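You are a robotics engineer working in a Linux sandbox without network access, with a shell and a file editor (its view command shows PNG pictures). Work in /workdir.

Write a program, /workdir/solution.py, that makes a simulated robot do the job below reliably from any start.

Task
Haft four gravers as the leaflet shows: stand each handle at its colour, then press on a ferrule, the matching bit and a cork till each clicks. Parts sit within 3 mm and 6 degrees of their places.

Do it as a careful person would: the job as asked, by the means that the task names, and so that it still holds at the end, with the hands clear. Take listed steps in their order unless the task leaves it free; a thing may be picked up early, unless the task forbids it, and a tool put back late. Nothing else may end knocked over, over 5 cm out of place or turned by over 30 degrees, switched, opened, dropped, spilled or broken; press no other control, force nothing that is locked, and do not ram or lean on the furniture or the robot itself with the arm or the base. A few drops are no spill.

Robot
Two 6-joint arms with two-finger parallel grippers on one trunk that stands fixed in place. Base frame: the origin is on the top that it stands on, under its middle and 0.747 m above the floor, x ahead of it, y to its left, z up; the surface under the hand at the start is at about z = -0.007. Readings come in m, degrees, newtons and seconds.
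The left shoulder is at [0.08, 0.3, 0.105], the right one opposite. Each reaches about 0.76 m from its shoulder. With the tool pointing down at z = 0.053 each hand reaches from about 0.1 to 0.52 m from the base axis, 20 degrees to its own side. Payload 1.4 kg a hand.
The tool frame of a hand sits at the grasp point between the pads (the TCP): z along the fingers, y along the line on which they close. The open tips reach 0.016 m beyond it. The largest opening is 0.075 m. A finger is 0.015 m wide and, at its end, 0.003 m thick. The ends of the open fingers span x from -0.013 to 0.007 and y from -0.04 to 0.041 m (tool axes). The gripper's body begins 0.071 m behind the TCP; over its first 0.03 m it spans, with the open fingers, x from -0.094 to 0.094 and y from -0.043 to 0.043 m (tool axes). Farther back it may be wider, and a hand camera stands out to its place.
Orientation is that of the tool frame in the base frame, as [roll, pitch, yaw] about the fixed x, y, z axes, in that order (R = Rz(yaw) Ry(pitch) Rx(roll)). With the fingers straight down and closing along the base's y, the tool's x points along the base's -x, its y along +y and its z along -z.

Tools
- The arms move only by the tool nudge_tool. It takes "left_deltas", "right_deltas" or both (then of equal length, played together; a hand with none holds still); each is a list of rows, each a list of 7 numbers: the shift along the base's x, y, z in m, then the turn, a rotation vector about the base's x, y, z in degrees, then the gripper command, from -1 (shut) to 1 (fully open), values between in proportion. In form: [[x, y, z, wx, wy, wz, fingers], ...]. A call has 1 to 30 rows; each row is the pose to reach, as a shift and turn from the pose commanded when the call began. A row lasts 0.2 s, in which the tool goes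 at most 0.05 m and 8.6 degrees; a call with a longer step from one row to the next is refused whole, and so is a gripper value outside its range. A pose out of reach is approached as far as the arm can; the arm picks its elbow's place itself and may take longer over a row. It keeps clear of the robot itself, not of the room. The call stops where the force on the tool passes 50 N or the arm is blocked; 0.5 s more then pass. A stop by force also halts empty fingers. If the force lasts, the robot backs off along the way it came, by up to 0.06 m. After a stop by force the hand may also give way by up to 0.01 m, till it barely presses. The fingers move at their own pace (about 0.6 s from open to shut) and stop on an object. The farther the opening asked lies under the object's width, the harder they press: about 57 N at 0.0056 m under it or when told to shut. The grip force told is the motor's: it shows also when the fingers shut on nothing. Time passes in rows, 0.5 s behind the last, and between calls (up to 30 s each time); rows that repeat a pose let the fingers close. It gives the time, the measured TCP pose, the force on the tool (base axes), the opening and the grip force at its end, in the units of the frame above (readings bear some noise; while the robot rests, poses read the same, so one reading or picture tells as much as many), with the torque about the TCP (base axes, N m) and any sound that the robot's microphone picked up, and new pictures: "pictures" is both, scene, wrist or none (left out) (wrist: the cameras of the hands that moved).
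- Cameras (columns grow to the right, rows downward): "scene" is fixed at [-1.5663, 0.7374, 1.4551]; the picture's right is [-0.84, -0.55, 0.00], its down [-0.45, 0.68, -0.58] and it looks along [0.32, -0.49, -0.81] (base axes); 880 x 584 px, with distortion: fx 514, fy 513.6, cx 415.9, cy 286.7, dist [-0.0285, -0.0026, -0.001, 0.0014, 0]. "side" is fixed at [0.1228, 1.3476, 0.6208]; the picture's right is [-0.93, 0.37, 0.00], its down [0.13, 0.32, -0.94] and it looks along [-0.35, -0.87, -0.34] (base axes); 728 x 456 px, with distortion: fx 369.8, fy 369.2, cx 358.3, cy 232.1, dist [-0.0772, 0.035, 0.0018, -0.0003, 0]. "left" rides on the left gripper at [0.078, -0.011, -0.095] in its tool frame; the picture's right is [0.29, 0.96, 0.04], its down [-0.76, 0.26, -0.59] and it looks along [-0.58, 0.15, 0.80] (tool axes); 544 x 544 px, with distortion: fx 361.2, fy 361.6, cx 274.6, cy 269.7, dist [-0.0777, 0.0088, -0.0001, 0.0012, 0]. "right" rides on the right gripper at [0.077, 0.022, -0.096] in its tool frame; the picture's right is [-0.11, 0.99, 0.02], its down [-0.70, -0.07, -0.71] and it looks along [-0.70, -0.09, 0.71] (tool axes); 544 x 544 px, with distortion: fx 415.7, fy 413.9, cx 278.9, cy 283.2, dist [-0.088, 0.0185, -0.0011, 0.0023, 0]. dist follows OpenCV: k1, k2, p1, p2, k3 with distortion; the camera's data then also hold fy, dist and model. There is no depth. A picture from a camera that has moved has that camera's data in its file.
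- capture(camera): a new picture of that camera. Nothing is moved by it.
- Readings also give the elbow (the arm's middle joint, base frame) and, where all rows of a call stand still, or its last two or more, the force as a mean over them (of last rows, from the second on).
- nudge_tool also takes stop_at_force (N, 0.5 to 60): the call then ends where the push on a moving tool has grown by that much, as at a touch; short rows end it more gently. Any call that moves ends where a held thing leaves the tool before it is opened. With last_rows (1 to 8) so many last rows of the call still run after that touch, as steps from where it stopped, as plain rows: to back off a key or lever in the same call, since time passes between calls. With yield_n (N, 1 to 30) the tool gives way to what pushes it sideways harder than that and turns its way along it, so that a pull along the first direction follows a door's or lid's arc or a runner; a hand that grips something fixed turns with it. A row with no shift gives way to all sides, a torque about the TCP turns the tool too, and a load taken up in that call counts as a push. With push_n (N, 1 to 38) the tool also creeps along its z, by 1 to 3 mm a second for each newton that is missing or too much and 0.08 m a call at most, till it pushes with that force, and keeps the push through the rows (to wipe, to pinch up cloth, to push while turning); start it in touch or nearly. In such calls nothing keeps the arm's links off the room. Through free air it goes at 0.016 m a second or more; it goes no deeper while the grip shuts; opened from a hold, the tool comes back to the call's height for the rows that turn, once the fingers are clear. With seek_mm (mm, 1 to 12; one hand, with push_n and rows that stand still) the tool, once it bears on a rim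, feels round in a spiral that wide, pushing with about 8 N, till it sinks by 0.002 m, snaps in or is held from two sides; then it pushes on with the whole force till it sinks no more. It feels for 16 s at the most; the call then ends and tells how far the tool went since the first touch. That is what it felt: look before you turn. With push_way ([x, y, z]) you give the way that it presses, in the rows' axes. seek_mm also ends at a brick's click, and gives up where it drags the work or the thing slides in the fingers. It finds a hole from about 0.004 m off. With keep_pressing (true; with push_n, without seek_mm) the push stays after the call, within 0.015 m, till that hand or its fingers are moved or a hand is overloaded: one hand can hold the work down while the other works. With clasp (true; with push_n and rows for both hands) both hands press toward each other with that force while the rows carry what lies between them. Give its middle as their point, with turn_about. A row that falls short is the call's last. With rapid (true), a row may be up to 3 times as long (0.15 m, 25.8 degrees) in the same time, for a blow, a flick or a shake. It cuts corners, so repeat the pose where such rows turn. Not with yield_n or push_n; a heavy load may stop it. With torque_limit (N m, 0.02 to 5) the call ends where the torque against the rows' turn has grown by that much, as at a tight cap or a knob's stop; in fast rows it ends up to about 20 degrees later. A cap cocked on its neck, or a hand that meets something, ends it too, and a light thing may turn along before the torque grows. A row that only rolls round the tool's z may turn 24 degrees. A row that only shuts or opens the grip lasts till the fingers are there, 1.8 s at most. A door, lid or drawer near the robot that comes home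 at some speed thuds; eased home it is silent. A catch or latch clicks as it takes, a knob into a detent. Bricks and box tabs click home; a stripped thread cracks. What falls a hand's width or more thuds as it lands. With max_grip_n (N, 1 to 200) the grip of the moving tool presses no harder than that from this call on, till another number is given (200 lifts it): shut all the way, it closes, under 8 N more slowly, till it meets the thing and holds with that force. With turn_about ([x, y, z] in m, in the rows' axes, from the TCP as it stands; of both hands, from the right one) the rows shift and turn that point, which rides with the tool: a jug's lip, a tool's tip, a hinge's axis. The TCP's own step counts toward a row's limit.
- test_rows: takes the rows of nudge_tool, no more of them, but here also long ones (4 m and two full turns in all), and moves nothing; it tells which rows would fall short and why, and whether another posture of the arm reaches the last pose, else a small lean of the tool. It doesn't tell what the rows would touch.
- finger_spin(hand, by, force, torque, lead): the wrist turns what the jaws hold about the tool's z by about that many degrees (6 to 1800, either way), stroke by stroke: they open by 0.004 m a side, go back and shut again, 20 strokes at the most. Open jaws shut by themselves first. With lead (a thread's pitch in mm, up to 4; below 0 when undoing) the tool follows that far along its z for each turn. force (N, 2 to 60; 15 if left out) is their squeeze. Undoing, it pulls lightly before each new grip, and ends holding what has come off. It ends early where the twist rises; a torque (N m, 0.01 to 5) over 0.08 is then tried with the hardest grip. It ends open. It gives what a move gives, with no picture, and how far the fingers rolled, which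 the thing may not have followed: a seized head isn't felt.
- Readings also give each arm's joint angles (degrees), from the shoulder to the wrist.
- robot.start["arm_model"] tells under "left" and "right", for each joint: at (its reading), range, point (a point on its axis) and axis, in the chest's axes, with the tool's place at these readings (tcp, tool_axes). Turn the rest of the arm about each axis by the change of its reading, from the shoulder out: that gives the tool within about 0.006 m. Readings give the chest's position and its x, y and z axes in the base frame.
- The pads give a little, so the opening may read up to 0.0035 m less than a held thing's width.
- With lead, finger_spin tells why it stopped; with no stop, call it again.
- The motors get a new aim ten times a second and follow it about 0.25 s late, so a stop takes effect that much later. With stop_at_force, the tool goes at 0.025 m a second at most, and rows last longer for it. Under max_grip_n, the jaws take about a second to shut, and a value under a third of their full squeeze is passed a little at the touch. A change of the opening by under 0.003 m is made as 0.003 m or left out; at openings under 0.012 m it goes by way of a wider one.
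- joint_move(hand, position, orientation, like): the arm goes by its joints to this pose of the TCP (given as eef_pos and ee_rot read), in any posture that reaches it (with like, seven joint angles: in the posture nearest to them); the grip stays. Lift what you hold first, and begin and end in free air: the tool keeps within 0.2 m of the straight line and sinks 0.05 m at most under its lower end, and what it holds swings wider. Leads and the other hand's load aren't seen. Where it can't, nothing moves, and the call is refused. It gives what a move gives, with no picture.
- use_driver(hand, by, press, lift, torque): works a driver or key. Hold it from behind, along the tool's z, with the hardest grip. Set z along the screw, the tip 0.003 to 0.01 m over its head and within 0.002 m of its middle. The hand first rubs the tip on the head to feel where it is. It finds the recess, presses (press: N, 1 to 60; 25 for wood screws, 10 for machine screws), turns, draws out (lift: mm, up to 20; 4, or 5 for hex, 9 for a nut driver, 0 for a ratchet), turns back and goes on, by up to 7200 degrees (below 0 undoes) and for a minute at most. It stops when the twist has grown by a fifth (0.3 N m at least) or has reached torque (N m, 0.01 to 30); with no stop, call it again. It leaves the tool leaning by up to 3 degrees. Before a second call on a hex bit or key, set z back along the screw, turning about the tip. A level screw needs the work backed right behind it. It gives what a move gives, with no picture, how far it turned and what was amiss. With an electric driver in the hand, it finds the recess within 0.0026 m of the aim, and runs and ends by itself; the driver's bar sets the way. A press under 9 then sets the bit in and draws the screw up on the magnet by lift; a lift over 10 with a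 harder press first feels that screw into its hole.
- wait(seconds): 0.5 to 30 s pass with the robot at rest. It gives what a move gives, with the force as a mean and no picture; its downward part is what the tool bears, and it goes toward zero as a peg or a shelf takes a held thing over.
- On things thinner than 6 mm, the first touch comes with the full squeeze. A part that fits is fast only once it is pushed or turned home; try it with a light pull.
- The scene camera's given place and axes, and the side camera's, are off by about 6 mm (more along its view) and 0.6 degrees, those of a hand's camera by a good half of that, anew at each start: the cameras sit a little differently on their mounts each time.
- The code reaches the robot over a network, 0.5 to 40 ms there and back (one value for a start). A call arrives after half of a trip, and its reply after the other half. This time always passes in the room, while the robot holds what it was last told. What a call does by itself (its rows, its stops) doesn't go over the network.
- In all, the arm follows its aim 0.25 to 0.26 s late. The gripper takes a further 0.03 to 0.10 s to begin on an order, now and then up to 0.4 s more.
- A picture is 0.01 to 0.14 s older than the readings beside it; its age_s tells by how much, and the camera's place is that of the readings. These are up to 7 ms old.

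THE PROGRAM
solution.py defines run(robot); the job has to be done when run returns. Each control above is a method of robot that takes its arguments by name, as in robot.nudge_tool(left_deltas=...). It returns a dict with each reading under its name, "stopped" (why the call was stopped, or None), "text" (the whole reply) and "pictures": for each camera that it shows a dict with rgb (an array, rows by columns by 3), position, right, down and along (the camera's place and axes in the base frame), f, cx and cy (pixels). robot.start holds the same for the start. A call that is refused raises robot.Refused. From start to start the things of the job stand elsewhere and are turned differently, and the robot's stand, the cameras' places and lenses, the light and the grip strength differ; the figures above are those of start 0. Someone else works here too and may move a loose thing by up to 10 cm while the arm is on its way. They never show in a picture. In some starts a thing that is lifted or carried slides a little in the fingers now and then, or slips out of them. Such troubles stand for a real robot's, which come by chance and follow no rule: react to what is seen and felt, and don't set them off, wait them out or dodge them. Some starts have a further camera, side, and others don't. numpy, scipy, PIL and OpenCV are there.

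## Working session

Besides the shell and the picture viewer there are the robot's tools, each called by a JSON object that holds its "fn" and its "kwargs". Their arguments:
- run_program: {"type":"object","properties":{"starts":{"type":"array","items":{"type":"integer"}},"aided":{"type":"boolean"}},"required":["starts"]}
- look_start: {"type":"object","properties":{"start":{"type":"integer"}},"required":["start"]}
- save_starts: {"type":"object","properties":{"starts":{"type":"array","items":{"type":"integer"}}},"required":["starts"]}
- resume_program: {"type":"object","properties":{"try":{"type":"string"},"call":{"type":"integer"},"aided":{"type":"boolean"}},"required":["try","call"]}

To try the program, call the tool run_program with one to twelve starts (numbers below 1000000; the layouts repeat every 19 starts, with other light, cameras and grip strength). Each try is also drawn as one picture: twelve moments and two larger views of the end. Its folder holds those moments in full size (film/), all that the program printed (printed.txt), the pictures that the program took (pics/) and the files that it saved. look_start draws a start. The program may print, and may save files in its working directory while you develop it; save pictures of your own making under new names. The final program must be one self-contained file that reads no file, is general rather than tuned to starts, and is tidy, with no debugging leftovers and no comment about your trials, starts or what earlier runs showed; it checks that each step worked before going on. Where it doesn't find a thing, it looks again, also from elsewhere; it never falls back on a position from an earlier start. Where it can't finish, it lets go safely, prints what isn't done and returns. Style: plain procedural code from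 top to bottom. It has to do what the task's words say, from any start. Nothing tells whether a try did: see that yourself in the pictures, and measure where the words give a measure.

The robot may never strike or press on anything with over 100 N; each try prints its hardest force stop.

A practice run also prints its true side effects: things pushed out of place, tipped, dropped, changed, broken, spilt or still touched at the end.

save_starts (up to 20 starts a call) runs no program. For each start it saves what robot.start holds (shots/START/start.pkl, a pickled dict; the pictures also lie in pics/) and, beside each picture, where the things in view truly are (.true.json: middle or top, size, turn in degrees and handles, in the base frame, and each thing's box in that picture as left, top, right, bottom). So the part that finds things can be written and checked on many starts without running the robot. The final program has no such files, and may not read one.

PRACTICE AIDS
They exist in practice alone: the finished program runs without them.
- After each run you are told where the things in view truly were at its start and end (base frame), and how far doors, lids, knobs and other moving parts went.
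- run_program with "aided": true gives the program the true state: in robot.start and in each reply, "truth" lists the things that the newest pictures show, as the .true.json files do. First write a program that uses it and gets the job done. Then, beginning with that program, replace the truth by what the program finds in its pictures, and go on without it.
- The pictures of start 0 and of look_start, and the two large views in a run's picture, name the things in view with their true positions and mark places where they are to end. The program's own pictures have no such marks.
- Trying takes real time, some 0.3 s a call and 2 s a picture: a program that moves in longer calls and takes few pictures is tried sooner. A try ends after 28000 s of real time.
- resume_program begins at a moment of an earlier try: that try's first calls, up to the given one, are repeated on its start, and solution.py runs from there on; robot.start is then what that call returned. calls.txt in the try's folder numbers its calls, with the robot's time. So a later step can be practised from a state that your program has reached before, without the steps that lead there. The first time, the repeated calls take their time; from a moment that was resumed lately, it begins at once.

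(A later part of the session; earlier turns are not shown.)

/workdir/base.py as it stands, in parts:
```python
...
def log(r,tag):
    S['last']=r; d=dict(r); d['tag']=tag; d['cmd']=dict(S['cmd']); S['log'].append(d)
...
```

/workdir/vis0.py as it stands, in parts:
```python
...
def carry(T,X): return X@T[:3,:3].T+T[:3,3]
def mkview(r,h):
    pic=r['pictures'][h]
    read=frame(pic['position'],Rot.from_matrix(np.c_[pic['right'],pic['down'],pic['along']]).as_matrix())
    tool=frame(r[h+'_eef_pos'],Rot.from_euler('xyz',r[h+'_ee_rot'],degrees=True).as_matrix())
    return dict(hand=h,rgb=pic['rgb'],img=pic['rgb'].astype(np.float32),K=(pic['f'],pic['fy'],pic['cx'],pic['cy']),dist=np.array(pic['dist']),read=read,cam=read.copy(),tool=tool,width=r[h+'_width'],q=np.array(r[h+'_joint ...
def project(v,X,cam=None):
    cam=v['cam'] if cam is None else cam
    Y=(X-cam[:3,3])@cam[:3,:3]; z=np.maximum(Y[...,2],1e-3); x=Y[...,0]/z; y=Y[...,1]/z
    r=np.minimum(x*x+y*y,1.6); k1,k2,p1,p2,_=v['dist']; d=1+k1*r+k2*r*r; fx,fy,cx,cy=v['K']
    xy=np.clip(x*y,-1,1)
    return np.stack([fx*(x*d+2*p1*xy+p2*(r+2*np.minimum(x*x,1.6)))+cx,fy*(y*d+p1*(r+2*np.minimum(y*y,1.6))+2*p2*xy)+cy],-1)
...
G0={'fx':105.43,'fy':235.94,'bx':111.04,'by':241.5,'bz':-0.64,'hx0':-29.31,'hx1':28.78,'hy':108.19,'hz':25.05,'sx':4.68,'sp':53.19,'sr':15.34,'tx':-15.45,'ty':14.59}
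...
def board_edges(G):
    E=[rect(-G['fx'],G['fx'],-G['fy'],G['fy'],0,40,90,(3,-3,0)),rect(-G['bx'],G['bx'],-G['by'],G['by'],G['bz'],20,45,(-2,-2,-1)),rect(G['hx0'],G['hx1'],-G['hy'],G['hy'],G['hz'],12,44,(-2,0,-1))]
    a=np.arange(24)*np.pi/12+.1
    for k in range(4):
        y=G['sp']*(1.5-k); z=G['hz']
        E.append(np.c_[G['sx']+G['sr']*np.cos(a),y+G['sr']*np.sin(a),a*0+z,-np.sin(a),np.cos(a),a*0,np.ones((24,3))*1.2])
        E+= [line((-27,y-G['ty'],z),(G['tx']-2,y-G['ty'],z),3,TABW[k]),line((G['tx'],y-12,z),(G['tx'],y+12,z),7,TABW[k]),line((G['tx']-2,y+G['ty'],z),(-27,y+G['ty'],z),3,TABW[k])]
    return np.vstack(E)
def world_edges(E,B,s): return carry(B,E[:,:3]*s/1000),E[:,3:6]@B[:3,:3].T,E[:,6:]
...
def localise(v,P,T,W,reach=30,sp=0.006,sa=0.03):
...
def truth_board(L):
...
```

View /workdir/v/m.png

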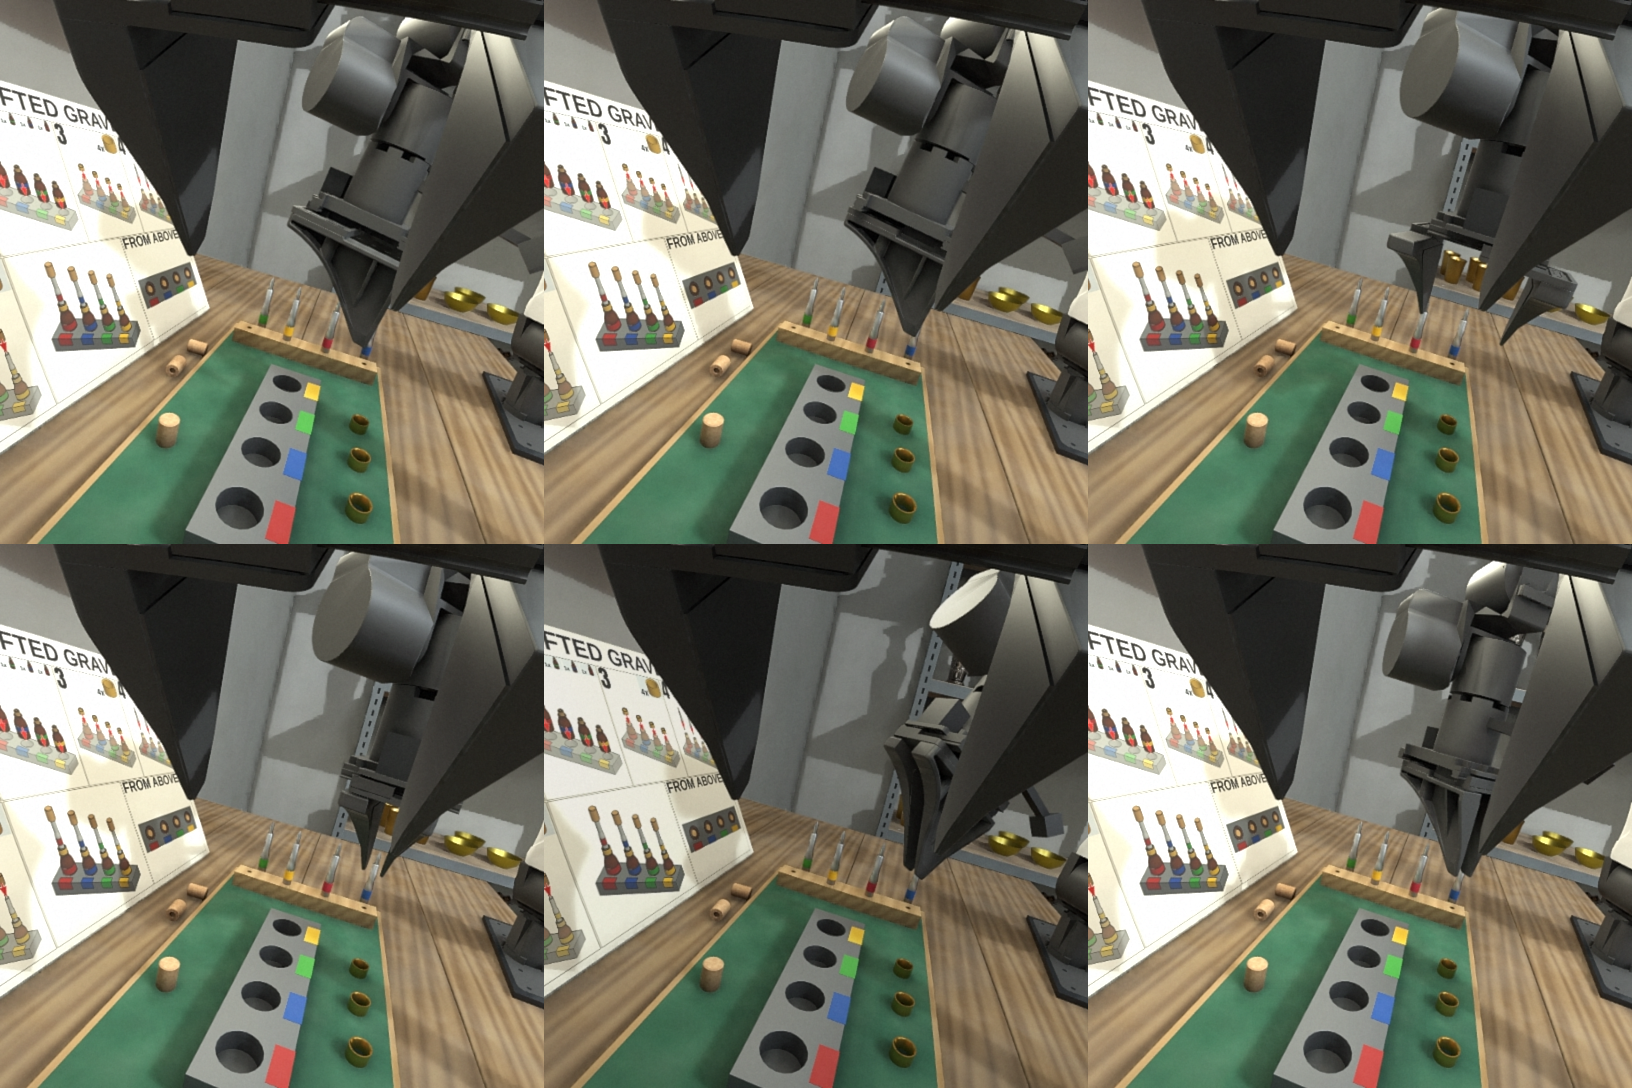

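```bash
cd /workdir
cat > g6.py <<'E'
from vis0 import *
L=pickle.load(open('runs/005_start0/log.pkl','rb')); B,s=truth_board(L)
out=[]
S=[r for r in L if r['tag']=='shape']
for k,plane in ((0,0),(1,0),(2,1)):
    r=S[k]; vl,vr=mkview(r,'left'),mkview(r,'right')
    for v in (vl,vr): m=localise(v,*world_edges(board_edges(G0),B,s)); print(m['good'].sum())
    T=vr['cam']@np.linalg.inv(vr['read'])@vr['tool']
    a,z=np.meshgrid(np.arange(-110,50,.3) if plane==0 else np.arange(-100,100,.3),np.arange(-230,30,.3))
    X=np.stack([a,a*0+r['right_width']*500,z] if plane==0 else [a*0+np.clip(z*.6,-44,0),a,z],-1)/1000
    im=cv2.remap(vl['rgb'],project(vl,carry(T,X)).astype(np.float32),None,cv2.INTER_CUBIC); im=(255*(im/255)**.6).astype(np.uint8)
    for zz in range(-220,30,20):
        cv2.putText(im,str(zz),(0,int((zz+230)/.3)),0,.4,(255,0,255))
        for aa in range(-100,101,20): cv2.circle(im,(int((aa-a[0,0])/.3),int((zz+230)/.3)),2,(255,255,0) if aa and zz else (255,0,0),-1)
    out.append(im)
cv2.imwrite('v/m.png',np.hstack(out)[:,:,::-1])
E
python3 g6.py
```

```text
417
269
420
269
419
384
```

View /workdir/v/m.png

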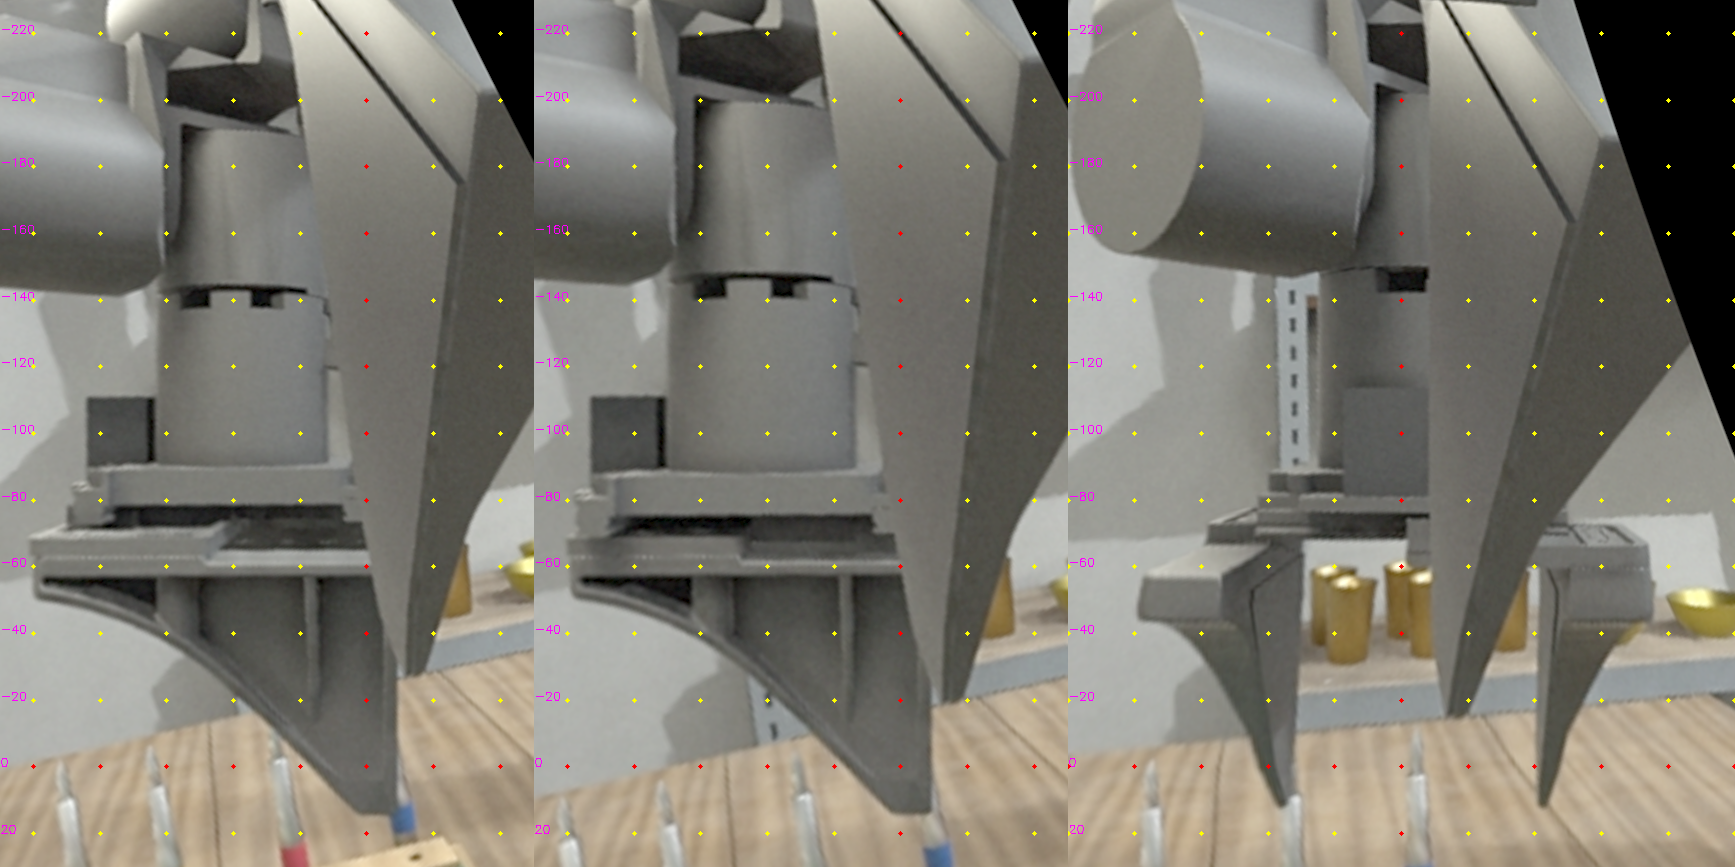

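```bash
cd /workdir
cat > g7.py <<'E'
from vis0 import *
out=[]
for s in (0,5,18):
  r=pickle.load(open(f'shots/{s}/start.pkl','rb'))
  for h in ('left','right'):
    v=mkview(r,h)
    y,z=np.meshgrid(np.arange(-75,75,.2),np.arange(25,-50,-.2))
    im=cv2.remap(v['rgb'],project(v,carry(v['tool'],np.stack([y*0+7,y,z],-1)/1000)).astype(np.float32),None,cv2.INTER_CUBIC); im=(255*(im/255)**.6).astype(np.uint8)
    for zz in range(-40,30,10):
        for aa in (-67.5,-57.5,-47.5,-37.5,37.5,47.5,57.5,67.5): cv2.circle(im,(int((aa+75)/.2),int((25-zz)/.2)),2,(255,255,0) if zz else (255,0,0),-1)
    out.append(im)
cv2.imwrite('v/m.png',np.vstack([np.hstack(out[i:i+2]) for i in (0,2,4)])[:,:,::-1])
E
python3 g7.py
```

```text
(no output)
```

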